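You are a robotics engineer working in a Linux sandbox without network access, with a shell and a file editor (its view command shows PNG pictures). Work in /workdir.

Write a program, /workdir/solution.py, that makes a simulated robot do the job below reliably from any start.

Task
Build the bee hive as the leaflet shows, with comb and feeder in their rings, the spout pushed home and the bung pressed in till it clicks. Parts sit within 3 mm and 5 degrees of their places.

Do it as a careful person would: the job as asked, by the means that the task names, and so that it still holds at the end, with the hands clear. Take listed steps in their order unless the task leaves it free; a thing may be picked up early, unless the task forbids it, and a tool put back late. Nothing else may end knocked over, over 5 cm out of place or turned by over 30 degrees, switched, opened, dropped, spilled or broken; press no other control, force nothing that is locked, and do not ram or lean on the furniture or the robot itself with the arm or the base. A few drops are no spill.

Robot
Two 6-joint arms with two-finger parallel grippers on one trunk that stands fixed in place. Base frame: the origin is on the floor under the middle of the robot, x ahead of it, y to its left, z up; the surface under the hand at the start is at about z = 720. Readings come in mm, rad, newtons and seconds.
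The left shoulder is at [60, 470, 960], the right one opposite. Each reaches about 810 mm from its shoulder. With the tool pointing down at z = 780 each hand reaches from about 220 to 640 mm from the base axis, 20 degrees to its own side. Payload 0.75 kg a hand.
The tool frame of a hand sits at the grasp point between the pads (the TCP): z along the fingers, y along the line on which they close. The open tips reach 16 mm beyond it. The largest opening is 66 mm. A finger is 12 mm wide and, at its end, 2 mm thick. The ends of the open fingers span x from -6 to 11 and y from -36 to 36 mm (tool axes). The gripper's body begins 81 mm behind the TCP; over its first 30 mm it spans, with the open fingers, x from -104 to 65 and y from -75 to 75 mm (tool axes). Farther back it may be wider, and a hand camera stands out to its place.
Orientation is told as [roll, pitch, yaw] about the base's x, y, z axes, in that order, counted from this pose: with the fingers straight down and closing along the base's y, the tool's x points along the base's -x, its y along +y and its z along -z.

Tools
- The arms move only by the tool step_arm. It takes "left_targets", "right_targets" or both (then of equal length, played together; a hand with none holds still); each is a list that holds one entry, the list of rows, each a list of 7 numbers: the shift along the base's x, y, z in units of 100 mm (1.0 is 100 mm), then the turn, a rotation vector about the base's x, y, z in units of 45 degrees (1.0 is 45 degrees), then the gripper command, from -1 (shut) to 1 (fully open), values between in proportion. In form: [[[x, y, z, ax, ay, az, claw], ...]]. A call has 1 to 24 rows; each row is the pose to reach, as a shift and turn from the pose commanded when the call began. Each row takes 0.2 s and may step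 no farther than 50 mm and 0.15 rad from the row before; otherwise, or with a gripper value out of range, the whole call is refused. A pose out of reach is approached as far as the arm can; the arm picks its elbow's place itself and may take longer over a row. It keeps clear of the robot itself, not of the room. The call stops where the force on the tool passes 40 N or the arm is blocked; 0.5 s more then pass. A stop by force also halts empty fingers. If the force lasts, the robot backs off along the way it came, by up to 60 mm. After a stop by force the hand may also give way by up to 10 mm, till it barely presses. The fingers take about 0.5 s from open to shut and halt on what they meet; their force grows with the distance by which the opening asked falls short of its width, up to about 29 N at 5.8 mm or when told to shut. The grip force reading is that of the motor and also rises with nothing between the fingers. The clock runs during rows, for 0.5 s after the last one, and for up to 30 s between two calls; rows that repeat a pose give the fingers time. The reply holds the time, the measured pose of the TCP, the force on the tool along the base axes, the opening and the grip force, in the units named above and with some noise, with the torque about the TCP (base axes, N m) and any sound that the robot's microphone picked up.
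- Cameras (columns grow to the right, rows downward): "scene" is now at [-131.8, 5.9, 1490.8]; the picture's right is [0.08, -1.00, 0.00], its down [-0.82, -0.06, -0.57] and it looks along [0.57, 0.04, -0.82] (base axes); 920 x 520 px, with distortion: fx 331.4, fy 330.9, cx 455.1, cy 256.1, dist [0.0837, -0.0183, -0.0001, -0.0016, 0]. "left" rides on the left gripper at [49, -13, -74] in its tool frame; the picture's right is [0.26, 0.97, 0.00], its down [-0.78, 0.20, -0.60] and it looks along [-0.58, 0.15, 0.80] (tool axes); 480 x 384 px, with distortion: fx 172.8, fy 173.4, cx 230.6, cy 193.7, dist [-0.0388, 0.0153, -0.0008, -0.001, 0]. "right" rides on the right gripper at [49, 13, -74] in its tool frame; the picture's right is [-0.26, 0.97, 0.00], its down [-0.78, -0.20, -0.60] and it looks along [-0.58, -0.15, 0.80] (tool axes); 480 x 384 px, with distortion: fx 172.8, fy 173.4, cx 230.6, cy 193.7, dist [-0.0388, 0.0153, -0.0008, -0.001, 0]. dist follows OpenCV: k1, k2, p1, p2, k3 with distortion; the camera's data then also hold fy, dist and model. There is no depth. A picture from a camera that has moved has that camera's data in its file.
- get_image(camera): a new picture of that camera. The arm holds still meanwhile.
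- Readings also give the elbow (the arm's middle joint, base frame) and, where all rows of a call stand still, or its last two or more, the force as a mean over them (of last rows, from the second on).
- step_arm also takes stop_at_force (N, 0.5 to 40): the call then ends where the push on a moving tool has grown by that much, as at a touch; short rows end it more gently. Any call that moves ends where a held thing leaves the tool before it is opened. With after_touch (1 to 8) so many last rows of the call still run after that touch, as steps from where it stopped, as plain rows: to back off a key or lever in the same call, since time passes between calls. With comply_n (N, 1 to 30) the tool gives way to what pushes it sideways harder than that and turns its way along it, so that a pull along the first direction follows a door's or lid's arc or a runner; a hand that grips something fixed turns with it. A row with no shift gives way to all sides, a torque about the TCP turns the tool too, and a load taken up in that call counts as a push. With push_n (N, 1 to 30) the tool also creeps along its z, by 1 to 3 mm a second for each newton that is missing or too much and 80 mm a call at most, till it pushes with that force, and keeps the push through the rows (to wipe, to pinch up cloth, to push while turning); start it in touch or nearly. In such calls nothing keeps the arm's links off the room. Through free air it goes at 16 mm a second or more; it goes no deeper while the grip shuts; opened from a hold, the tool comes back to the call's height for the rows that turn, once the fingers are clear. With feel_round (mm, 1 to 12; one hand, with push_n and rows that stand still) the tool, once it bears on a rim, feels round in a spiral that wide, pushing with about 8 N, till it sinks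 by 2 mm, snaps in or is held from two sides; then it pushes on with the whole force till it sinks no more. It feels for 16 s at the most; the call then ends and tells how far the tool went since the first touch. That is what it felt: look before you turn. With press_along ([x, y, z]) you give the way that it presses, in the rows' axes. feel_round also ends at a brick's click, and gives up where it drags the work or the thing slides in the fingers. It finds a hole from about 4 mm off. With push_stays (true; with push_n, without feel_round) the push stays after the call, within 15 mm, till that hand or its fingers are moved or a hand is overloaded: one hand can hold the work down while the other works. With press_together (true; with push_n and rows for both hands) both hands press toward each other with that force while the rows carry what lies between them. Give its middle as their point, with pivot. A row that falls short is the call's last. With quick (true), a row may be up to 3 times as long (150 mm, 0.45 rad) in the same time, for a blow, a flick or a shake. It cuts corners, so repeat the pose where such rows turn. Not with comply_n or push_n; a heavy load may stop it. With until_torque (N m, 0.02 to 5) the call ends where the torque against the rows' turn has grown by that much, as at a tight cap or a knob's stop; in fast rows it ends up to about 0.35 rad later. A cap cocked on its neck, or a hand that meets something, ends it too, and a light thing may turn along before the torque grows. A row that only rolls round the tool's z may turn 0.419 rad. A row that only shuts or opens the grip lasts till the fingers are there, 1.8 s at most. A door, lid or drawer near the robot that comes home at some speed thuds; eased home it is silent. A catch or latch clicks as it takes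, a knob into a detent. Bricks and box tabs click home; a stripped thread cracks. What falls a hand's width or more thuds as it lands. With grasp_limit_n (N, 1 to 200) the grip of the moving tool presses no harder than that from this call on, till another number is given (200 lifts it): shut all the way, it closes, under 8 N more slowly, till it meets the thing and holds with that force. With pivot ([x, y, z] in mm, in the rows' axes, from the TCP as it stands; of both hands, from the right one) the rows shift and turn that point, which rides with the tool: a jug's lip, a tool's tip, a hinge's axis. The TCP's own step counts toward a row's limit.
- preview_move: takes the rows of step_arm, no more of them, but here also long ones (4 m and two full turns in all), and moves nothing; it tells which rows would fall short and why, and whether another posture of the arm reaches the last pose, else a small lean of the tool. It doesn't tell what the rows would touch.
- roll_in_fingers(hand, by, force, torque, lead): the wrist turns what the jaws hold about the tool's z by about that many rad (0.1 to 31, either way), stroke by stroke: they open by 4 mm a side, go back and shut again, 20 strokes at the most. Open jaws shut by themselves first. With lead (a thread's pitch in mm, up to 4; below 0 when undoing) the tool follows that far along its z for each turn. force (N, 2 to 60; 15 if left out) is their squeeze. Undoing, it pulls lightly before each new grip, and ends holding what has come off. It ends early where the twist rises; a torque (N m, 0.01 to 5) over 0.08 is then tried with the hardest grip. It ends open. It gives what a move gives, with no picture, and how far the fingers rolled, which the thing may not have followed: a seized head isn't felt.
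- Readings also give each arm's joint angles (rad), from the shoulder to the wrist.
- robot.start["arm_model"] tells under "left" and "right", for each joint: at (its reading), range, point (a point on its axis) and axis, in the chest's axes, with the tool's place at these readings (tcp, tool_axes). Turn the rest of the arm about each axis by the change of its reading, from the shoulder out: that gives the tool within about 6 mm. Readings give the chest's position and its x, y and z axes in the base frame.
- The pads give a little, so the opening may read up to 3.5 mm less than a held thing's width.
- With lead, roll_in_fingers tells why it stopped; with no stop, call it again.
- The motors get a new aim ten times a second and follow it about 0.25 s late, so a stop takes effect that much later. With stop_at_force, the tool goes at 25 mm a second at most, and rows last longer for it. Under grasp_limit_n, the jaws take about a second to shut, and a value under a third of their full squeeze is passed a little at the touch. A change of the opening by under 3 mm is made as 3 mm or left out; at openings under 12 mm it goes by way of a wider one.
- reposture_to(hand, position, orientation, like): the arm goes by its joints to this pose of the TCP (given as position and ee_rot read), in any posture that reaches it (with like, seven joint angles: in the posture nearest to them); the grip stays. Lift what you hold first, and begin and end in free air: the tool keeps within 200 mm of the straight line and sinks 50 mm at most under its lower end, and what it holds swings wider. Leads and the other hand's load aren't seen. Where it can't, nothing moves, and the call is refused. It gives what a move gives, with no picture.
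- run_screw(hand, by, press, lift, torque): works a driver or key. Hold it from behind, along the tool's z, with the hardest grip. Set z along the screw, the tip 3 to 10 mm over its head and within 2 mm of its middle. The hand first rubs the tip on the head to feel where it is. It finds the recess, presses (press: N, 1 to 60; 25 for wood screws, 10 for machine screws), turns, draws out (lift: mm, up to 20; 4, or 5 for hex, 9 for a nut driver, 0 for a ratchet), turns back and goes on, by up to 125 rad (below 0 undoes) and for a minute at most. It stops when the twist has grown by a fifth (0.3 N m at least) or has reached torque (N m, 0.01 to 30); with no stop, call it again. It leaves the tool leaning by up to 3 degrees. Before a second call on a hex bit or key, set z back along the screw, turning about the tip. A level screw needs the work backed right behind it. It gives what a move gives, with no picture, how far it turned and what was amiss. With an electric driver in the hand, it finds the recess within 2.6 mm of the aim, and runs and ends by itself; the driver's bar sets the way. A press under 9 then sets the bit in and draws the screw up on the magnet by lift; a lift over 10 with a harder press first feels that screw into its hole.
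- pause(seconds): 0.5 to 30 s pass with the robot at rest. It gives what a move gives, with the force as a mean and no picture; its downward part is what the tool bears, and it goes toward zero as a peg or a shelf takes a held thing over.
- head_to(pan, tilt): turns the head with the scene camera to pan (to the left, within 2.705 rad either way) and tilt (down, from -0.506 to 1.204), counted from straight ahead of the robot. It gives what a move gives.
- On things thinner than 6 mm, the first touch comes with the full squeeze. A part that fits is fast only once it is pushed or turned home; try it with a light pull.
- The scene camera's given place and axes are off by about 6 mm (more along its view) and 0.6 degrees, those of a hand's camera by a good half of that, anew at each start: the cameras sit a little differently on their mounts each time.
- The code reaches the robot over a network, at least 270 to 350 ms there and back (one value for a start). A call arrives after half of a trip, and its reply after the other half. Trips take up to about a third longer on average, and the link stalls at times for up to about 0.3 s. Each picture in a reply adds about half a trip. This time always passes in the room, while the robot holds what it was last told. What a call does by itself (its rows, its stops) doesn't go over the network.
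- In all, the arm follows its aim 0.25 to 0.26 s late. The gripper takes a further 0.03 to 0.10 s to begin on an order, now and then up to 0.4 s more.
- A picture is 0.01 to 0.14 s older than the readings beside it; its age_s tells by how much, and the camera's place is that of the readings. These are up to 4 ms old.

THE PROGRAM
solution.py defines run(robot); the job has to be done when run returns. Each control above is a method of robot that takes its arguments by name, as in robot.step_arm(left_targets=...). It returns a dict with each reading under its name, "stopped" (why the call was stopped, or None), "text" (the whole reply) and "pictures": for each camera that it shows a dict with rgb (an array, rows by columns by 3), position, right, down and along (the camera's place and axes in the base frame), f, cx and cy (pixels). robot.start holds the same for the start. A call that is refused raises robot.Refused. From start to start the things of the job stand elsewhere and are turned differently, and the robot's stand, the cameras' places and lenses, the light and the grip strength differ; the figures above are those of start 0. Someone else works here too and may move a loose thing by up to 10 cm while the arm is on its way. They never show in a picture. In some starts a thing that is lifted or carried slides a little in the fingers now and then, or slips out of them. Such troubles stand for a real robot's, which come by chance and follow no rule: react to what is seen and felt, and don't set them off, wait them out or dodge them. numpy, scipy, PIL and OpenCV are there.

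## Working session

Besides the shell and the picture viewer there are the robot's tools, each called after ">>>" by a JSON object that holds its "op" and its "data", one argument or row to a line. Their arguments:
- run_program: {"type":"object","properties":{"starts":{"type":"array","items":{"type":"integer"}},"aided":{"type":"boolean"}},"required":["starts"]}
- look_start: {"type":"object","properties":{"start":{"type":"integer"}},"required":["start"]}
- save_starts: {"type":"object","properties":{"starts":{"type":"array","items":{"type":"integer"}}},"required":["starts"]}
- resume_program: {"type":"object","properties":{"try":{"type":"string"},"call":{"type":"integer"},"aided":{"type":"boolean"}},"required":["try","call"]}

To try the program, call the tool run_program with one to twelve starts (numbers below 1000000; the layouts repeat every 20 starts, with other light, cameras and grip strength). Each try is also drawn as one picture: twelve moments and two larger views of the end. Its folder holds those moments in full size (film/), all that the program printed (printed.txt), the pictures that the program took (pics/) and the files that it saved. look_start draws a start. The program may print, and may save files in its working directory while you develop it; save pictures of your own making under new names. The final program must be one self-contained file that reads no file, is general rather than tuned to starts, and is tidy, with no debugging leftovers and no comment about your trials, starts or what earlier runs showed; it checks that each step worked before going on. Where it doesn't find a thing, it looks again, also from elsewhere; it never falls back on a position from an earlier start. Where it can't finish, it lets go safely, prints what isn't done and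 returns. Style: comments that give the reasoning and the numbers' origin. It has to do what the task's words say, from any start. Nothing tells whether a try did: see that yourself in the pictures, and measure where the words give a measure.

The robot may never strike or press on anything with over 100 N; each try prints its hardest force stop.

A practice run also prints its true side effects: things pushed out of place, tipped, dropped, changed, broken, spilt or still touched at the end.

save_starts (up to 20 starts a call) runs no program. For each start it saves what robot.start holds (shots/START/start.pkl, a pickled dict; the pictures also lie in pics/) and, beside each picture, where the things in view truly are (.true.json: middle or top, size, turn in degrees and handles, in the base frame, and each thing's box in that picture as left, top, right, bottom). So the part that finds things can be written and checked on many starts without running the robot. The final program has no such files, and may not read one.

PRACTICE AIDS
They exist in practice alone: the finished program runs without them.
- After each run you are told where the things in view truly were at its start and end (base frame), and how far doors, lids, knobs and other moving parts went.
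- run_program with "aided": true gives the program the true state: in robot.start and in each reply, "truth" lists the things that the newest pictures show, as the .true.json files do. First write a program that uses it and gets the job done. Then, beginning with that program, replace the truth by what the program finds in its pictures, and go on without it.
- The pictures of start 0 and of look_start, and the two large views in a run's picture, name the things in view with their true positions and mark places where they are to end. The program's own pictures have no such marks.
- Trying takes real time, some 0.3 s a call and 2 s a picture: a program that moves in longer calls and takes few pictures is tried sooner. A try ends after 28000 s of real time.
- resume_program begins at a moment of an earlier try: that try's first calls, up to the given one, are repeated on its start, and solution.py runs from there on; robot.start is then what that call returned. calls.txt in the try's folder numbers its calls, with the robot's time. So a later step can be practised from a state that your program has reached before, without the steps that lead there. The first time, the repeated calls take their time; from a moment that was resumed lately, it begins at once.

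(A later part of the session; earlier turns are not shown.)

```bash
cd /workdir/dev; python3 m9.py 049; echo; python3 m9.py 048
```

```text
390 320 t[-1, 1] tilt0 (-0.0 -0.1)h 321 t[-1, 1] tilt0 (-1.0 1.5)h 325 t[-1, 1] tilt0 (-0.3 0.8)h 326 t[-1, 1] tilt0 (-1.3 1.3)h 330 t[0, 0] tilt1 (0.7 -0.9)h 331 t[0, 0] tilt1 (-0.6 -0.2)h 335 t[-1, 1] tilt1 (-0.4 0.8)h 336 t[-1, 1] tilt1 (-1.5 1.3)h 339 t[-1, 1] tilt0 (-1.3 0.5) 340 t[-1, 1] tilt0 (-1.2 1.0) 343 t[-1, 1] tilt0 (-1.0 0.6) 360 t[1, 0] tilt1 (1.2 -0.2)h 361 t[1, 0] tilt0 (0.4 0.4)h 365 t[-1, 1] tilt1 (-0.9 0.8)h 366 t[-1, 0] tilt1 (-2.0 0.5)h 370 t[-1, 0] tilt1 (-0.6 -0.1)h 371 t[-1, 0] tilt1 (-1.4 0.6)h 375 t[0, 0] tilt0 (0.5 0.2)h 376 t[0, 0] tilt0 (-0.7 0.7)h 379 t[0, 0] tilt0 (-1.1 1.7) 380 t[0, 0] tilt0 (-1.0 0.7) 383 t[0, 0] tilt0 (-0.3 0.5) 398 t[-1, 1] tilt1 (-1.1 1.2)h 399 t[-1, 1] tilt1 (-1.6 1.6)h 403 t[1, 0] tilt1 (1.3 0.2)h 404 t[1, 0] tilt1 (0.4 0.6)h 408 t[0, 0] tilt0 (0.7 0.1)h 409 t[0, 0] tilt0 (-0.5 0.1)h 412 t[0, 0] tilt0 (-0.5 -0.4) 413 t[0, 0] tilt0 (0.2 0.3) 416 t[0, 0] tilt0 (0.6 0.2) 431 t[0, 1] tilt0 (0.1 0.9)h 432 t[0, 1] tilt0 (-0.8 1.6)h 436 t[1, -1] tilt0 (1.1 -0.5)h 437 t[1, -1] tilt0 (-0.1 -0.3)h 440 t[1, 0] tilt0 (-0.0 -0.3) 441 t[1, 0] tilt0 (0.2 -0.2) 444 t[1, 0] tilt0 end (0.5 0.1)
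391 307 t[1, 1] tilt0 (1.2 0.4)h 308 t[1, 1] tilt0 (1.2 1.3)h (0.8 0.7)h 316 t[1, 2] tilt0 (0.1 0.4)h 317 t[1, 2] tilt0 (0.2 1.9)h 320 t[0, 1] tilt0 (0.1 -0.0)h 321 t[0, 1] tilt0 (0.1 1.1)h 324 t[0, 1] tilt0 (-0.4 -0.2) 325 t[0, 1] tilt0 (-0.7 0.5) 328 t[0, 1] tilt0 (-0.3 0.8) 343 t[0, 1] tilt0 (0.4 0.5)h 344 t[0, 1] tilt0 (0.3 0.7)h 348 t[0, 2] tilt1 (-0.2 1.0)h 349 t[0, 1] tilt1 (-0.2 1.2)h 353 t[-1, 1] tilt1 (-1.2 0.4)h 354 t[-1, 1] tilt1 (-1.0 0.8)h 358 t[1, 1] tilt0 (0.9 0.1)h 359 t[1, 1] tilt0 (0.9 0.4)h 362 t[1, 1] tilt0 (0.4 -0.1) 363 t[1, 1] tilt0 (0.7 0.2) 366 t[1, 1] tilt0 (0.8 -0.0) 381 t[1, 0] tilt0 (0.8 0.9)h 382 t[1, 0] tilt0 (1.0 1.3)h 386 t[1, 1] tilt0 (0.4 0.7)h 387 t[1, 1] tilt0 (0.8 1.8)h 391 t[0, 1] tilt1 (-0.0 -0.0)h 392 t[0, 1] tilt1 (-0.2 1.0)h 396 t[-1, 0] tilt1 (-1.1 -1.3)h (-1.1 -0.3)h 400 t[-1, 0] tilt0 (-0.5 -0.9) 401 t[-1, 0] tilt0 (-1.5 -1.1) 404 t[-1, 0] tilt0 (-1.1 -0.5) 419 t[0, 0] tilt0 (0.6 0.2)h 420 t[0, 0] tilt0 (0.5 0.5)h 424 t[0, 0] tilt0 (0.4 0.0)h 425 t[0, 0] tilt0 (0.5 0.3)h 428 t[0, 0] tilt0 (0.2 0.1) 429 t[0, 0] tilt0 (0.4 0.1) 432 t[0, 0] tilt0 end (0.6 -0.0)
392 333 t[1, -1] tilt0 (0.6 -0.2)h 334 t[1, -1] tilt0 (2.0 0.5)h 338 t[1, -1] tilt1 (1.6 0.4)h 339 t[1, -1] tilt1 (2.5 0.1)h 343 t[-1, -1] tilt1 (-0.7 -0.7)h 344 t[-1, -1] tilt1 (0.5 -0.3)h 348 t[0, -1] tilt1 (-0.1 -0.0)h 349 t[0, -1] tilt1 (0.9 0.1)h 352 t[0, -1] tilt0 (0.1 0.2) 353 t[0, -1] tilt0 (0.1 -0.8) 356 t[0, -1] tilt0 (0.0 -1.2) 371 t[-1, -1] tilt0 (-0.4 -0.1)h 372 t[-1, -1] tilt0 (0.8 0.7)h 374 t[0, -1] tilt1 (-0.1 0.1)h 375 t[0, -1] tilt1 (0.7 0.1)h 378 t[0, -1] tilt0 (0.3 -1.4) 379 t[0, -1] tilt0 (0.1 -1.0) 382 t[0, -1] tilt0 (-0.1 -0.9) 397 t[0, -1] tilt2 (-0.2 0.2)h 398 t[0, -1] tilt1 (1.2 1.2)h 402 t[-1, -1] tilt2 (-0.6 -0.1)h 403 t[-1, -1] tilt2 (0.5 0.2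)h 406 t[-1, -2] tilt0 (0.0 -0.7) 407 t[-1, -2] tilt0 (-0.3 -1.2) 410 t[-1, -2] tilt0 (-0.4 -0.9) 429 t[0, -2] tilt1 (0.1 -0.6)h 430 t[0, -1] tilt1 (1.4 0.2)h 434 t[0, -1] tilt1 (0.1 0.1)h 435 t[0, -1] tilt1 (1.3 0.4)h 439 t[0, 0] tilt1 (0.4 1.1)h 440 t[0, 0] tilt1 (1.2 1.2)h 444 t[-1, -2] tilt1 (-0.8 -0.3)h 445 t[-1, -2] tilt1 (0.0 -0.5)h 448 t[-1, -2] tilt0 (-0.9 -0.1) 449 t[-1, -2] tilt0 (-0.9 -1.1) 452 t[-1, -2] tilt0 end (-0.6 -1.2)
393 284 t[1, 2] tilt0 (1.2 1.1)h 285 t[1, 2] tilt0 (0.3 1.7)h 289 t[-1, 1] tilt1 (-0.3 0.2)h 290 t[-1, 1] tilt1 (-1.2 1.1)h 294 t[0, 0] tilt1 (-0.3 -0.8)h 295 t[0, 0] tilt1 (-0.9 0.2)h (-0.3 -0.8)h (-1.4 0.1)h 303 t[-1, 0] tilt0 (-1.0 -0.6) 304 t[-1, 0] tilt0 (-1.5 -0.4) 308 t[-1, 0] tilt0 (-1.4 0.2) 323 t[1, 0] tilt0 (0.9 -1.0)h 324 t[1, 0] tilt0 (-0.3 0.0)h 325 t[1, 0] tilt0 (-0.2 0.1)h 326 t[1, 0] tilt0 (0.0 -0.1)h 329 t[1, 0] tilt0 (-0.0 -0.4) 330 t[1, 0] tilt0 (0.6 0.0) 333 t[1, 0] tilt0 (0.5 -0.3) 348 t[1, 1] tilt0 (1.1 0.2)h 349 t[1, 1] tilt0 (0.6 2.2)h 352 t[0, 1] tilt0 (0.2 -0.2)h 353 t[0, 1] tilt0 (-0.8 1.0)h 356 t[0, 1] tilt0 (0.2 0.3)h 357 t[0, 1] tilt0 (-0.8 1.5)h 359 t[0, 1] tilt0 (0.0 0.1)h 360 t[0, 0] tilt0 (-0.5 0.4)h 363 t[-1, 1] tilt0 (0.3 -0.6) 364 t[-1, 1] tilt0 (-0.6 -0.1) 367 t[-1, 1] tilt0 (-0.8 0.5) 383 t[1, 1] tilt0 (1.2 0.4)h 384 t[1, 1] tilt0 (0.6 1.9)h 388 t[-1, 0] tilt0 (-0.8 -0.8)h 389 t[-1, 0] tilt0 (-1.8 0.1)h 393 t[-1, 0] tilt0 (-0.7 -0.9)h 394 t[-1, 0] tilt0 (-1.6 0.3)h 397 t[-1, 1] tilt0 (-0.3 0.2)h 398 t[-1, 1] tilt0 (-1.1 1.2)h 401 t[-1, 1] tilt0 (1.3 0.9) 402 t[-1, 1] tilt0 (-0.8 0.7) 405 t[-1, 1] tilt0 end (-1.2 0.9)
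394 311 t[0, 0] tilt0 (0.1 -2.3)h 312 t[0, -1] tilt0 (0.6 -1.7)h 316 t[0, 0] tilt2 (0.3 -0.7)h 317 t[0, 0] tilt2 (0.4 -0.0)h 320 t[0, 0] tilt0 (-0.3 1.8) 321 t[0, 0] tilt0 (0.3 0.4) 324 t[0, 0] tilt0 (-0.3 0.2) 342 t[1, -1] tilt0 (0.2 -0.4)h 343 t[1, -1] tilt0 (1.7 -1.1)h 347 t[1, 1] tilt0 (0.5 1.0)h 348 t[1, 1] tilt0 (0.5 1.1)h 352 t[1, 0] tilt0 (1.1 0.3)h 353 t[1, 0] tilt0 (1.2 0.1)h 357 t[1, 0] tilt0 (0.6 -0.1)h 358 t[1, 0] tilt0 (0.5 0.0)h 361 t[1, 0] tilt0 (0.4 -0.8) 362 t[1, 0] tilt0 (0.7 -0.4) 365 t[1, 0] tilt0 (0.3 -0.4) 381 t[0, -1] tilt0 (-1.0 -0.9)h 382 t[0, -1] tilt0 (0.9 -1.6)h 386 t[1, 1] tilt1 (1.1 0.4)h 387 t[1, 1] tilt1 (1.2 0.5)h 391 t[1, -1] tilt0 (1.2 -1.0)h 392 t[1, 0] tilt0 (1.3 -1.1)h 396 t[1, 1] tilt0 (0.7 0.5)h 397 t[1, 1] tilt0 (0.8 0.4)h 400 t[1, 1] tilt0 (-0.0 -0.8) 401 t[1, 1] tilt0 (0.4 0.5) 404 t[1, 1] tilt0 (0.3 0.6) 419 t[1, 0] tilt0 (0.8 0.6)h 420 t[1, 0] tilt0 (1.3 0.1)h 424 t[0, -1] tilt0 (0.1 -1.0)h 425 t[0, -1] tilt0 (0.0 -1.0)h 429 t[1, 0] tilt0 (1.2 -0.2)h 430 t[1, 0] tilt0 (1.2 -0.2)h 433 t[1, 0] tilt0 (0.8 -0.0)h 434 t[1, 0] tilt0 (0.9 -0.0)h 437 t[1, 0] tilt0 (-0.2 -0.3) 438 t[1, 0] tilt0 (0.6 0.3) 441 t[1, 0] tilt0 end (0.9 0.3)
395 313 t[-1, 1] tilt0 (-0.9 1.0)h 314 t[-1, 1] tilt0 (-1.8 1.5)h 318 t[1, 0] tilt0 (1.1 -0.9)h 319 t[1, 0] tilt0 (0.6 -0.9)h 321 t[0, 1] tilt0 (0.4 0.1)h 322 t[0, 1] tilt0 (-0.8 0.2)h 326 t[1, 0] tilt0 (0.7 0.2)h 327 t[1, 0] tilt0 (0.4 -0.3)h 330 t[0, 0] tilt0 (1.0 -0.2) 331 t[0, 0] tilt0 (0.5 -0.6) 335 t[0, 0] tilt0 (0.7 -0.8) 350 t[1, 1] tilt0 (1.0 0.5)h 351 t[1, 1] tilt0 (0.8 0.5)h 355 t[1, 1] tilt0 (1.2 0.2)h 356 t[1, 1] tilt0 (0.9 0.7)h 360 t[-1, 1] tilt1 (-1.5 -0.6)h 361 t[-1, 1] tilt1 (-1.4 0.5)h 363 t[0, 2] tilt1 (-0.2 0.2)h 364 t[0, 2] tilt1 (-0.1 1.0)h 367 t[1, 2] tilt0 (1.1 -1.1) 368 t[1, 2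] tilt0 (0.1 0.6) 371 t[1, 2] tilt0 (0.5 1.0) 388 t[-1, 0] tilt0 (-1.2 -0.0)h 389 t[-1, 0] tilt0 (-1.2 0.8)h 393 t[0, 1] tilt0 (0.6 0.7)h 394 t[0, 1] tilt0 (0.5 1.7)h 398 t[1, 1] tilt0 (1.1 0.6)h (1.2 1.6)h 403 t[-1, -1] tilt1 (-0.7 -0.9)h 404 t[-1, -1] tilt1 (-0.6 -0.1)h 407 t[-1, -1] tilt0 (-0.4 -1.2) 408 t[-1, -1] tilt0 (-0.7 -0.5) 411 t[-1, -1] tilt0 (-0.7 -0.5) 428 t[0, 0] tilt0 (0.0 -0.3)h 429 t[0, 0] tilt0 (-0.1 0.6)h 432 t[0, 1] tilt0 (-0.2 0.4)h 433 t[0, 1] tilt0 (-0.1 1.4)h 437 t[0, 1] tilt0 (0.1 0.7)h 438 t[0, 1] tilt0 (0.3 1.4)h 442 t[-1, 1] tilt0 (-0.4 0.6)h 443 t[-1, 1] tilt0 (-0.4 1.6)h 446 t[0, 1] tilt0 (-0.3 0.6) 447 t[0, 1] tilt0 (-0.4 1.0) 450 t[0, 1] tilt0 end (-0.4 1.1)
396 
397 294 t[1, 0] tilt0 (0.2 1.1)h 295 t[1, 0] tilt0 (1.9 0.5)h 299 t[0, 0] tilt0 (-0.6 1.2)h 300 t[0, 0] tilt0 (0.8 0.4)h 304 t[0, 0] tilt0 (-0.7 0.3)h 305 t[0, 0] tilt0 (0.9 -0.4)h 309 t[0, -1] tilt0 (-0.1 0.0)h 310 t[0, -1] tilt0 (1.2 -0.4)h 313 t[0, -1] tilt0 (-0.6 -0.0) 314 t[0, -1] tilt0 (0.3 -0.2) 317 t[0, -1] tilt0 (0.0 -0.3) 335 t[1, -1] tilt1 (-0.4 -0.4)h 336 t[1, -1] tilt1 (0.5 -2.3)h 338 t[1, 0] tilt0 (0.5 -0.0)h 339 t[1, 0] tilt0 (1.4 -0.9)h 343 t[1, 0] tilt0 (0.1 0.4)h 344 t[1, 0] tilt0 (1.1 -0.8)h 348 t[1, 0] tilt0 (-0.4 0.4)h 349 t[1, 0] tilt0 (0.7 -0.7)h 352 t[1, 0] tilt0 (0.8 1.6) 353 t[1, 0] tilt0 (0.6 0.4) 356 t[1, 0] tilt0 (0.3 0.1) 373 t[1, -1] tilt0 (0.7 -0.1)h 374 t[1, -1] tilt0 (1.3 -1.3)h 377 t[1, 0] tilt0 (-0.1 -0.0)h 378 t[1, 0] tilt0 (0.8 -0.7)h 382 t[1, -1] tilt0 (0.6 -0.2)h 383 t[1, -1] tilt0 (1.1 -1.2)h 387 t[1, 0] tilt0 (0.6 0.1)h 388 t[1, 0] tilt0 (1.2 -0.9)h 391 t[1, -1] tilt0 (0.3 -0.2) 392 t[1, -1] tilt0 (0.7 -0.8) 395 t[1, -1] tilt0 (0.9 -0.5) 410 t[0, 0] tilt0 (0.2 0.1)h 411 t[0, 0] tilt0 (0.7 -0.1)h 413 t[0, 0] tilt0 (-0.1 0.0)h 414 t[0, 0] tilt0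 (0.5 -0.3)h 417 t[0, 0] tilt0 (-0.6 -0.2) 418 t[0, 0] tilt0 (-0.1 -0.6) 421 t[0, 0] tilt0 end (0.0 -0.6)
398 365 t[0, 0] tilt0 (-0.0 -0.1)h 366 t[0, 0] tilt0 (0.2 -0.5)h 369 t[0, 0] tilt0 (-0.0 0.1)h 370 t[0, 0] tilt0 (-0.0 0.1)h 373 t[-1, 0] tilt0 (0.9 0.4) 374 t[-1, 0] tilt0 (0.5 0.9) 378 t[-1, 0] tilt0 (-0.7 -0.0) 393 t[1, 1] tilt0 (1.0 0.6)h 394 t[1, 1] tilt0 (1.9 0.7)h 398 t[0, 0] tilt0 (0.2 -0.9)h 399 t[0, 0] tilt0 (0.7 -0.3)h 403 t[0, 0] tilt0 (-0.5 -0.1)h 404 t[0, 0] tilt0 (0.3 0.0)h 407 t[0, -1] tilt0 (0.5 0.1) 408 t[0, -1] tilt0 (0.3 -0.9) 411 t[0, -1] tilt0 (0.9 -0.6) 426 t[0, 1] tilt0 (0.1 0.3)h 427 t[0, 1] tilt0 (1.1 0.7)h 429 t[0, 1] tilt0 (0.0 0.3)h 430 t[0, 1] tilt0 (1.0 0.4)h 432 t[0, 1] tilt0 (-0.2 0.3)h 433 t[0, 1] tilt0 (0.9 0.4)h 436 t[0, 1] tilt0 (0.2 0.1)h 437 t[0, 0] tilt0 (0.9 0.1)h 440 t[1, 0] tilt0 (0.5 -0.6) 441 t[1, 0] tilt0 (0.5 0.0) 444 t[1, 0] tilt0 (0.4 -0.0) 459 t[0, 1] tilt0 (0.4 0.3)h 460 t[0, 1] tilt0 (1.0 0.5)h 464 t[0, 0] tilt0 (-0.1 -1.0)h 465 t[0, 0] tilt0 (0.3 -0.9)h 469 t[0, 1] tilt0 (0.2 0.1)h 470 t[0, 1] tilt0 (0.9 0.5)h 474 t[1, 1] tilt0 (0.5 0.2)h 475 t[1, 1] tilt0 (1.4 0.3)h 478 t[1, 1] tilt0 (1.6 0.2) 479 t[1, 1] tilt0 (1.1 0.3) 482 t[1, 1] tilt0 end (1.0 0.0)
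399 325 t[0, 0] tilt0 (0.6 1.2)h 326 t[0, 0] tilt0 (0.2 0.3)h 327 t[0, 0] tilt0 (0.2 0.3)h 328 t[0, 0] tilt0 (0.3 0.4)h 331 t[0, 0] tilt0 (-0.7 -1.0) 332 t[0, 0] tilt0 (0.4 0.8) 335 t[0, 0] tilt0 (0.4 0.6) 351 t[1, 0] tilt0 (0.4 0.4)h 352 t[1, 0] tilt0 (1.0 0.2)h 356 t[1, 0] tilt0 (0.6 0.3)h 357 t[1, 0] tilt0 (0.6 -0.1)h 360 t[1, 0] tilt0 (-0.6 -0.2) 361 t[1, 0] tilt0 (0.4 -0.0) 364 t[1, 0] tilt0 (0.7 0.2) 384 t[0, 1] tilt0 (-0.2 0.4)h 385 t[0, 1] tilt0 (-0.3 0.0)h 387 t[0, 0] tilt0 (-0.2 -0.3)h 388 t[0, 0] tilt0 (-0.5 -0.6)h 392 t[0, 0] tilt0 (0.3 -0.4)h 393 t[0, 0] tilt0 (-0.3 -0.8)h 397 t[0, 0] tilt0 (0.1 -0.8)h 398 t[0, 0] tilt0 (-0.3 -0.9)h 401 t[0, 0] tilt0 (0.4 -0.2) 402 t[0, 0] tilt0 (-0.2 -0.6) 405 t[0, 0] tilt0 (0.3 -0.4) 420 t[1, 1] tilt0 (0.9 0.6)h 421 t[1, 1] tilt0 (1.2 0.3)h 424 t[0, 0] tilt1 (-0.4 -0.3)h 425 t[0, 0] tilt1 (-0.5 -0.6)h 429 t[0, 1] tilt1 (0.3 0.8)h 430 t[0, 1] tilt1 (-0.3 0.3)h 433 t[0, 1] tilt0 (0.3 -1.7) 434 t[0, 1] tilt0 (-0.0 0.1) 437 t[0, 1] tilt0 end (0.0 0.3)

378 284 t[-1, 0] tilt0 (-0.3 0.4)h 287 t[-1, 0] tilt0 (0.7 -0.3) 288 t[-1, 0] tilt0 (-0.3 0.8) 292 t[-1, 0] tilt0 end (-0.2 0.4)
379 319 t[-1, 1] tilt1 (-1.0 1.6)h 322 t[-1, 1] tilt0 (0.4 0.0) 323 t[-1, 1] tilt0 (-0.0 1.2) 326 t[-1, 1] tilt0 end (-0.2 1.0)
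380 380 t[2, -1] tilt0 (1.0 -0.4)h 383 t[1, 0] tilt0 (1.2 -0.8) 384 t[1, 0] tilt0 (1.6 -0.3) 388 t[1, 0] tilt0 end (1.2 -0.3)
381 303 t[-1, 0] tilt0 (-0.3 0.4)h 306 t[-1, 0] tilt0 (0.2 1.4) 307 t[-1, 0] tilt0 (-0.6 0.6) 310 t[-1, 0] tilt0 end (-0.9 0.1)
382 285 t[1, -1] tilt1 (0.8 -1.0)h 288 t[1, -1] tilt0 (0.1 -2.4) 289 t[1, -1] tilt0 (0.9 -1.3) 292 t[1, -1] tilt0 end (1.0 -1.2)
383 301 t[1, 0] tilt0 (1.0 -0.2)h 304 t[1, 0] tilt0 (1.3 1.1) 305 t[1, 0] tilt0 (0.9 0.8) 308 t[1, 0] tilt0 end (0.8 0.6)
384 339 t[1, 1] tilt1 (0.1 0.6)h 342 t[1, 1] tilt0 (1.0 2.5) 343 t[1, 1] tilt0 (0.7 1.7) 347 t[1, 1] tilt0 end (0.5 1.5)
385 283 t[1, 1] tilt0 (1.2 -0.3)h 286 t[1, 1] tilt0 (-1.3 0.3) 287 t[1, 1] tilt0 (0.3 1.1) 291 t[1, 1] tilt0 end (1.6 1.8)
386 294 t[0, -1] tilt0 (0.9 0.1)h 297 t[0, -1] tilt0 (0.8 -0.7) 298 t[0, -1] tilt0 (0.3 -0.8) 301 t[0, -1] tilt0 end (0.0 -1.0)
387 317 t[0, 0] tilt0 (0.5 -0.7)h 320 t[1, 0] tilt0 (0.9 1.1) 321 t[1, 0] tilt0 (0.6 0.3) 324 t[1, 0] tilt0 end (0.5 -0.1)
388 308 t[2, -1] tilt3 (1.9 -0.3)h 311 t[2, -1] tilt0 (1.6 -1.5) 312 t[2, -1] tilt0 (1.2 -0.4) 315 t[2, -1] tilt0 end (1.1 -0.3)
389 319 t[1, 0] tilt0 (1.8 -0.1)h 322 t[1, 0] tilt0 (1.2 0.7) 323 t[1, 0] tilt0 (0.8 -0.6) 326 t[1, 0] tilt0 end (1.0 -0.5)
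```

```bash
cd /workdir/dev; ./n.sh 049_start396 | head -150; cat ../runs/049_start396*/printed.txt | tail -20
```

```text
[6]   search scene lid [(0.62, [607.0, -365.0, 724.0], 1), (0.62, [606.0, -365.0, 724.0], 1)]
[6]   search scene blue frame [(0.63, [470.0, 420.0, 724.0], 1), (0.63, [466.0, 419.0, 724.0], 1)]
[6]   search scene green frame [(0.65, [505.0, 259.0, 724.0], 1), (0.64, [507.0, 258.0, 724.0], 1)]
[6]   search scene first yellow frame [(0.57, [579.0, -112.0, 724.0], 1), (0.56, [579.0, -112.0, 724.0], 1)]
[6]   search scene second yellow frame [(0.56, [404.0, -332.0, 724.0], 1), (0.55, [403.0, -332.0, 724.0], 1)]
[6]   search scene floor [(0.61, [562.0, 64.0, 724.0], 1), (0.6, [562.0, 64.0, 724.0], 1)]
[6]   search scene first board [(0.62, [479.0, 322.0, 720.0], 1), (0.62, [479.0, 322.0, 720.0], 1)]
[6]   search scene second board [(0.61, [519.0, -185.0, 720.0], 1), (0.59, [518.0, -187.0, 720.0], 1)]
[6]   search scene comb [(0.37, [592.0, 369.0, 724.0], 1), (0.37, [595.0, 370.0, 724.0], 1)]
[6]   search scene feeder [(0.59, [430.0, -176.0, 724.0], 1), (0.56, [430.0, -178.0, 724.0], 1)]
[6]   search scene bung [(0.48, [316.0, -138.0, 724.0], 1), (0.48, [315.0, -138.0, 724.0], 1)]
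[6] === step 0 survey t=10 cpu=12
[34]   search scene comb [(0.36, [590.0, 382.0, 724.0], 1), (0.11, [625.0, -449.0, 724.0], 1)]
[34] === step 1 clear_site t=96 cpu=19
[35]   search scene comb [(0.36, [590.0, 382.0, 724.0], 1), (0.12, [629.0, -449.0, 724.0], 1)]
[35] === step 2 lay_floor t=96 cpu=20
[35]   miss floor [-106.5  101.8    0. ] 41.11
[35] drag left z [ 0.17  0.3  -0.94] to [412.  79. 720.] -96.88 -137.99
[42] grip left (0, 200) 60.20 33.10
[43] STOPPED stopped in row 14 (left hand): the held thing left the tool; the commanded pose is now the measured one
[43] SETBACK the left arm stopped in row 14 (left hand): the held thing left the tool; the commanded pose is now the measured one
[45] grip left (66.0,) 65.70 0.10
[48]   search scene floor [(0.6, [424.0, 94.0, 724.0], 1), (0.6, [425.0, 92.0, 724.0], 1)]
[48]   search scene comb [(0.35, [590.0, 382.0, 724.0], 1), (0.12, [625.0, -449.0, 724.0], 1)]
[48] === step 2 lay_floor t=125 cpu=23
[50]   miss floor [-20.7  -0.5   0.8] 14.22
[50] drag left z [ 0.  0. -1.] to [412.  80. 720.] -123.77 -137.99
[56] grip left (0, 200) 60.20 33.10
[58] grip left (66.0,) 65.50 0.10
[61]   miss floor [-11.   -2.    1.8] 9.55
[61] drag left z [ 0.  0. -1.] to [412.  79. 720.] -128.44 -137.99
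[67]   settle left False [-0.2 -1.1  0.4]
[69] grip left (0, 200) 60.40 32.90
[71] grip left (66.0,) 65.90 0.10
[74]   miss floor [-4.1 -1.4  1.5] 8.24
[74] drag left z [ 0.  0. -1.] to [412.  79. 720.] -129.77 -137.99
[80] grip left (0, 200) 60.40 33.20
[82] grip left (66.0,) 65.90 0.10
[85]   miss floor [-4.5 -0.8  2.5] 8.77
[85] drag left z [ 0.  0. -1.] to [412.  79. 720.] -129.24 -137.99
[91]   settle left False [-0.4 -0.3  0. ]
[93] grip left (0, 200) 60.60 32.70
[95] grip left (66.0,) 65.90 0.00
[98]   miss floor [-1.5  0.9  1.5] 7.76
[100]   search scene comb [(0.35, [591.0, 382.0, 724.0], 1), (0.1, [629.0, -449.0, 724.0], 1)]
[100] === step 3 ('comb',) t=232 cpu=29
[102]   miss comb [171.4 299.8 -17.3] 0.37
[102] plan comb left 0.00 G [ 3. -1. 26.] z [ 0. -0. -1.] goal [585. 380. 728.]
[102] plan comb left 0.00 G [ 3. -1. 26.] z [ 0. -0. -1.] goal [414.  80. 747.]
[109] grip left (0, 200) 46.20 32.70
[120]   to_go comb [2.4 0.  0.4]
[121]   to_go comb [ 2.1 -1.   0.5]
[122]   miss comb [ 2.1 -1.1  0.2] 0.26
[123] grip left (59.7,) 60.20 0.10
[126]   miss comb [ 1.6 -1.4  0. ] 0.29
[130] === step 4 ('blue frame',) t=292 cpu=35
[132]   miss blue frame [-299.5 -187.9  -18.5] 135.95
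[132] plan blue frame left 0.00 G [ 3. 54. 50.] z [ 0. -0. -1.] goal [463. 430. 728.]
[132] plan blue frame left 0.08 G [  3. -54.  50.] z [ 0.  0. -1.] goal [415.  79. 748.]
[137] grip left (0, 200) 17.50 33.30
[142] STOPPED stopped in row 6 (left hand): the held thing left the tool; the commanded pose is now the measured one
[142] SETBACK the left arm stopped in row 6 (left hand): the held thing left the tool; the commanded pose is now the measured one
[143]   to_go blue frame [-293.4 -167.7   71.5]
[144] grip left (31.0,) 31.00 0.10
[148]   search scene blue frame [(0.32, [484.0, 434.0, 724.0], 1), (0.32, [485.0, 434.0, 724.0], 1)]
[148] === step 4 ('blue frame',) t=331 cpu=39
[150]   track left blue frame FAIL met 0.19 sc 0.14 sh 0.95 chi -1
[150]   search left blue frame []
[152]   search scene blue frame [(0.32, [484.0, 431.0, 724.0], 1), (0.32, [482.0, 431.0, 724.0], 1)]
[154]   track left blue frame FAIL met 0.26 sc 0.28 sh 0.98 chi -1
[154]   search left blue frame []
[157]   search left blue frame [(0.32, [468.0, 419.0, 724.0], 1), (0.26, [471.0, 418.0, 724.0], 1)]
[157]   track left blue frame FAIL met 0.24 sc 0.35 sh 1.00 chi -1
[157]   track left blue frame FAIL met 0.44 sc 0.49 sh 1.00 chi -1
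[159]   track left blue frame FAIL met 0.26 sc 0.17 sh 0.99 chi -1
[159]   search left blue frame []
[162]   search left blue frame [(0.27, [394.0, 106.0, 750.0], 1), (0.23, [395.0, 105.0, 750.0], 1)]
[164]   track left blue frame FAIL met 0.20 sc 0.06 sh 0.94 chi -1
[164]   search left blue frame [(0.22, [352.0, 57.0, 750.0], 1), (0.21, [357.0, 62.0, 750.0], 1)]
[164]   track left blue frame FAIL met 0.30 sc 0.27 sh 0.80 chi -1
[164]   track left blue frame FAIL met 0.30 sc 0.26 sh 0.79 chi -1
[164]   track left blue frame FAIL met 0.33 sc 0.33 sh 0.85 chi -1
[164]   track left blue frame FAIL met 0.28 sc 0.24 sh 0.80 chi -1
[164]   track left blue frame FAIL met 0.25 sc 0.24 sh 0.58 chi -1
[164]   track left blue frame FAIL met 0.24 sc 0.20 sh 0.55 chi -1
[164]   track left blue frame FAIL met 0.28 sc 0.37 sh 0.47 chi -1
[164]   track left blue frame FAIL met 0.25 sc 0.34 sh 0.46 chi -1
[167]   track right blue frame FAIL met 0.17 sc 0.03 sh 0.82 chi -1
[167]   search right blue frame [(0.2, [391.0, 25.0, 750.0], 1), (0.21, [407.0, 33.0, 772.0], 1)]
[167]   track right blue frame FAIL met 0.34 sc 0.21 sh 0.58 chi -1
[167]   track right blue frame FAIL met 0.33 sc 0.21 sh 0.58 chi -1
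[167]   track right blue frame FAIL met 0.21 sc 0.24 sh 0.54 chi -1
[167]   track right blue frame FAIL met 0.25 sc 0.23 sh 0.51 chi -1
[167]   track right blue frame FAIL met 0.18 sc 0.22 sh 0.51 chi -1
[167]   track right blue frame FAIL met 0.19 sc 0.22 sh 0.53 chi -1
[169]   search right blue frame []
[171]   search right blue frame [(0.27, [384.0, 38.0, 750.0], 1), (0.28, [398.0, 91.0, 772.0], 1)]
[171]   track right blue frame FAIL met 0.34 sc 0.23 sh 0.55 chi -1
[171]   track right blue frame FAIL met 0.28 sc 0.08 sh 0.55 chi -1
[171]   track right blue frame FAIL met 0.30 sc 0.27 sh 0.54 chi -1
[171]   track right blue frame FAIL met 0.33 sc 0.12 sh 0.56 chi -1
[171]   track right blue frame FAIL met 0.32 sc 0.30 sh 0.53 chi -1
[171]   track right blue frame FAIL met 0.30 sc 0.29 sh 0.54 chi -1
[171]   track right blue frame FAIL met 0.33 sc 0.28 sh 0.56 chi -1
[171]   track right blue frame FAIL met 0.32 sc 0.27 sh 0.51 chi -1
[171] SETBACK the blue frame is nowhere to be seen
[173]   search scene blue frame [(0.32, [484.0, 431.0, 724.0], 1), (0.32, [485.0, 431.0, 724.0], 1)]
[173] === step 4 ('blue frame',) t=464 cpu=118
[175]   track left blue frame FAIL met 0.20 sc 0.15 sh 1.00 chi -1
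[175]   search left blue frame []
[177]   search scene blue frame [(0.32, [485.0, 431.0, 724.0], 1), (0.32, [482.0, 431.0, 724.0], 1)]
[179]   track left blue frame FAIL met 0.30 sc 0.26 sh 0.83 chi -1
[179]   search left blue frame []
[182]   search left blue frame [(0.35, [467.0, 416.0, 724.0], 1), (0.3, [473.0, 411.0, 724.0], 1)]
[182]   track left blue frame FAIL met 0.27 sc 0.39 sh 1.00 chi -1
[182]   track left blue frame FAIL met 0.22 sc 0.35 sh 1.00 chi -1
[184]   track left blue frame FAIL met 0.22 sc 0.15 sh 0.92 chi -1
[184]   search left blue frame []
[187]   search left blue frame [(0.25, [393.0, 107.0, 750.0], 1), (0.23, [395.0, 105.0, 750.0], 1)]
[187]   track left blue frame FAIL met 0.34 sc 0.31 sh 0.90 chi -1
[189]   track left blue frame FAIL met 0.18 sc 0.04 sh 0.98 chi -1
[189]   search left blue frame [(0.23, [396.0, 152.0, 772.0], 1), (0.21, [396.0, 155.0, 772.0], 1)]
[189]   track left blue frame FAIL met 0.29 sc 0.19 sh 0.52 chi -1
[189]   track left blue frame FAIL met 0.31 sc 0.25 sh 0.61 chi -1
[189]   track left blue frame FAIL met 0.32 sc 0.30 sh 0.56 chi -1
[189]   track left blue frame FAIL met 0.28 sc 0.18 sh 0.50 chi -1
[192]   track right blue frame FAIL met 0.20 sc 0.05 sh 1.00 chi -1
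[192]   search right blue frame [(0.25, [359.0, 124.0, 750.0], 1), (0.22, [364.0, 120.0, 750.0], 1)]
[192]   track right blue frame FAIL met 0.35 sc 0.21 sh 0.77 chi -1
[192]   track right blue frame FAIL met 0.34 sc 0.28 sh 0.72 chi -1
[192]   track right blue frame FAIL met 0.33 sc 0.27 sh 0.79 chi -1
[192]   track right blue frame FAIL met 0.36 sc 0.21 sh 0.77 chi -1
[194]   search right blue frame []
[196]   search right blue frame [(0.35, [392.0, 52.0, 750.0], 1), (0.26, [408.0, 68.0, 750.0], 1)]
[199]   track left blue frame FAIL met 0.18 sc 0.10 sh 0.85 chi -1
[199]   search left blue frame [(0.21, [399.0, 147.0, 750.0], 1), (0.22, [411.0, 146.0, 755.0], 1)]
[199]   track left blue frame FAIL met 0.37 sc 0.21 sh 0.61 chi -1
[199]   track left blue frame FAIL met 0.36 sc 0.21 sh 0.61 chi -1
[199]   track left blue frame FAIL met 0.27 sc 0.24 sh 0.55 chi -1
[199]   track left blue frame FAIL met 0.27 sc 0.29 sh 0.54 chi -1
[202]   track right blue frame FAIL met 0.18 sc 0.08 sh 0.92 chi -1
[202]   search right blue frame []
[202] SETBACK the blue frame is nowhere to be seen
[204]   search scene blue frame [(0.32, [482.0, 431.0, 724.0], 1), (0.32, [484.0, 431.0, 724.0], 1)]
[204] === step 4 ('blue frame',) t=626 cpu=200
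[206]   track left blue frame FAIL met 0.14 sc 0.05 sh 0.93 chi -1
[206]   search left blue frame []
[208]   search scene blue frame [(0.33, [482.0, 431.0, 724.0], 1), (0.33, [484.0, 431.0, 724.0], 1)]
[210]   track left blue frame FAIL met 0.31 sc 0.24 sh 1.00 chi -1
[210]   search left blue frame []
Setback: the left arm stopped in row 14 (left hand): the held thing left the tool; the commanded pose is now the measured one
Setback: the left arm stopped in row 6 (left hand): the held thing left the tool; the commanded pose is now the measured one
Setback: the blue frame is nowhere to be seen
Setback: the blue frame is nowhere to be seen
Setback: the blue frame is nowhere to be seen
Setback: the blue frame is nowhere to be seen
Setback: the blue frame is nowhere to be seen
Not done: the blue frame, the spout, the green frame, the first yellow frame, the second yellow frame, the feeder, the lid, the bung
real 1456 s, cpu 494 s, calls 311 | [311] SETBACK the blue frame is nowhere to be seen
```

```bash
cd /workdir/dev; cat > m10.py <<'E'
"""feeder against top yellow frame after each release, truth"""
from lib import *
import re
for b in sys.argv[1:]:
    out=[]
    for d in sorted(glob.glob('/workdir/runs/%s*/log.pkl'%b)):
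        log=pickle.load(open(d,'rb')); last=None; step=None
        marks=[int(re.match(r'\[(\d+)\]',l).group(1)) for l in open(d.replace('log.pkl','notes.txt')) if 'AGAIN' in l or '=== step 10' in l]
        seen={}
        for e in log:
            if e['kind']=='call' and e['rep'].get('truth') and e['f']=='get_image':
                f=[t for t in e['rep']['truth'] if t['name']=='orange feeder']; y=[t for t in e['rep']['truth'] if t['name']=='yellow honey frame' and t['centre'][2]>900]
                if f and y and abs(f[0]['centre'][2]-910)<3: seen[e['n']]=np.subtract(f[0]['centre'],y[0]['centre'])[:2]
        for m in sorted(set(marks)):
            k=[n for n in seen if n<=m]
            if k: out.append(seen[max(k)])
    out=np.array(out); print(b,len(out),'rms',np.sqrt((out**2).sum(1).mean()),'max',np.linalg.norm(out,axis=1).max(), 'share>=2',(np.linalg.norm(out,axis=1)>=2).mean())
E
python3 m10.py 049 048 047 045; cat rq.py; python3 k54.py 049_start396 130 160 blue | head -30
```

```text
049 36 rms 1.1547005383792515 max 2.23606797749979 share>=2 0.08333333333333333
048 14 rms 1.2535663410560174 max 2.23606797749979 share>=2 0.07142857142857142
047 14 rms 1.0350983390135313 max 2.0 share>=2 0.07142857142857142
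045 14 rms 1.558387444947959 max 2.23606797749979 share>=2 0.2857142857142857
"""rq.py run n:name ... : crops round the best logged fit in each picture, plain and with the outline"""
from lib import *
R=Run(sys.argv[1]); tiles=[]
for a in sys.argv[2:]:
    n,_,nm=a.partition(':'); p=R.pic(int(n)); best=None
    for e in R.tracks:
        if e['n']==int(n) and nm in e['name'] and e['T'] is not None:
            w=R.world(e); si=w.sight(p,e['name']); s=si.match(e['T'],0)[0]
            if best is None or s>best[0]: best=(s,e,si)
    s,e,si=best; T=e['T']; pts=p.pixels(apply(T,SHAPES[e['name']].skin))
    c=(pts.min(0)+pts.max(0))/2; h=max((pts.max(0)-pts.min(0)).max()*.8,25); size=320
    k=size/2/h; M=np.array([[k,0,size/2-c[0]*k],[0,k,size/2-c[1]*k]])
    im=cv2.warpAffine(p.rgb[:,:,::-1].astype(np.uint8),M,(size,size),flags=cv2.INTER_CUBIC); plain=im.copy()
    for u in p.pixels(apply(T,si.edges(T)[0][:,:3])): cv2.circle(im,tuple(int(round(x*8)) for x in M@np.r_[u,1]),9,(0,255,0),-1,cv2.LINE_AA,3)
    cv2.putText(im,f'{n} {p.camera} {s:.2f} {e["ok"]}',(4,16),0,.5,(255,255,255),1); tiles+=[plain,im]
while len(tiles)%4: tiles.append(tiles[0]*0)
cv2.imwrite('/workdir/dev/v.png',np.vstack([np.hstack(tiles[i:i+4]) for i in range(0,len(tiles),4)]))
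130 blue brood frame [463.0, 428.0, 763.0] 6 [125.0, 125.0, 71.0]
139 blue brood frame [464.0, 426.0, 789.0] 6 [125.0, 125.0, 71.0]
141 blue brood frame [465.0, 425.0, 791.0] 6 [125.0, 125.0, 71.0]
148 blue brood frame [466.0, 408.0, 784.0] 6 [125.0, 125.0, 71.0]
```

```bash
cd /workdir/dev; python3 - <<'E'
from lib import *
R=Run('049_start396')
print([(n,e['kw']['camera']) for n,(e,f) in R.pics.items() if 135<n<165])
ims=[cv2.imread(R.pics[n][1]) for n in (148,150,154,157,159)]
s=ims[0][60:300,60:420]; s=cv2.resize(s,(960,640),interpolation=cv2.INTER_CUBIC)
g=np.vstack([np.hstack(ims[1:3]),np.hstack(ims[3:5])])
cv2.imwrite('v.png',np.vstack([s,g]))
E
```

```text
[(139, 'left'), (141, 'right'), (148, 'scene'), (150, 'left'), (152, 'scene'), (154, 'left'), (157, np.str_('left')), (159, 'left'), (162, np.str_('left')), (164, 'left')]
```

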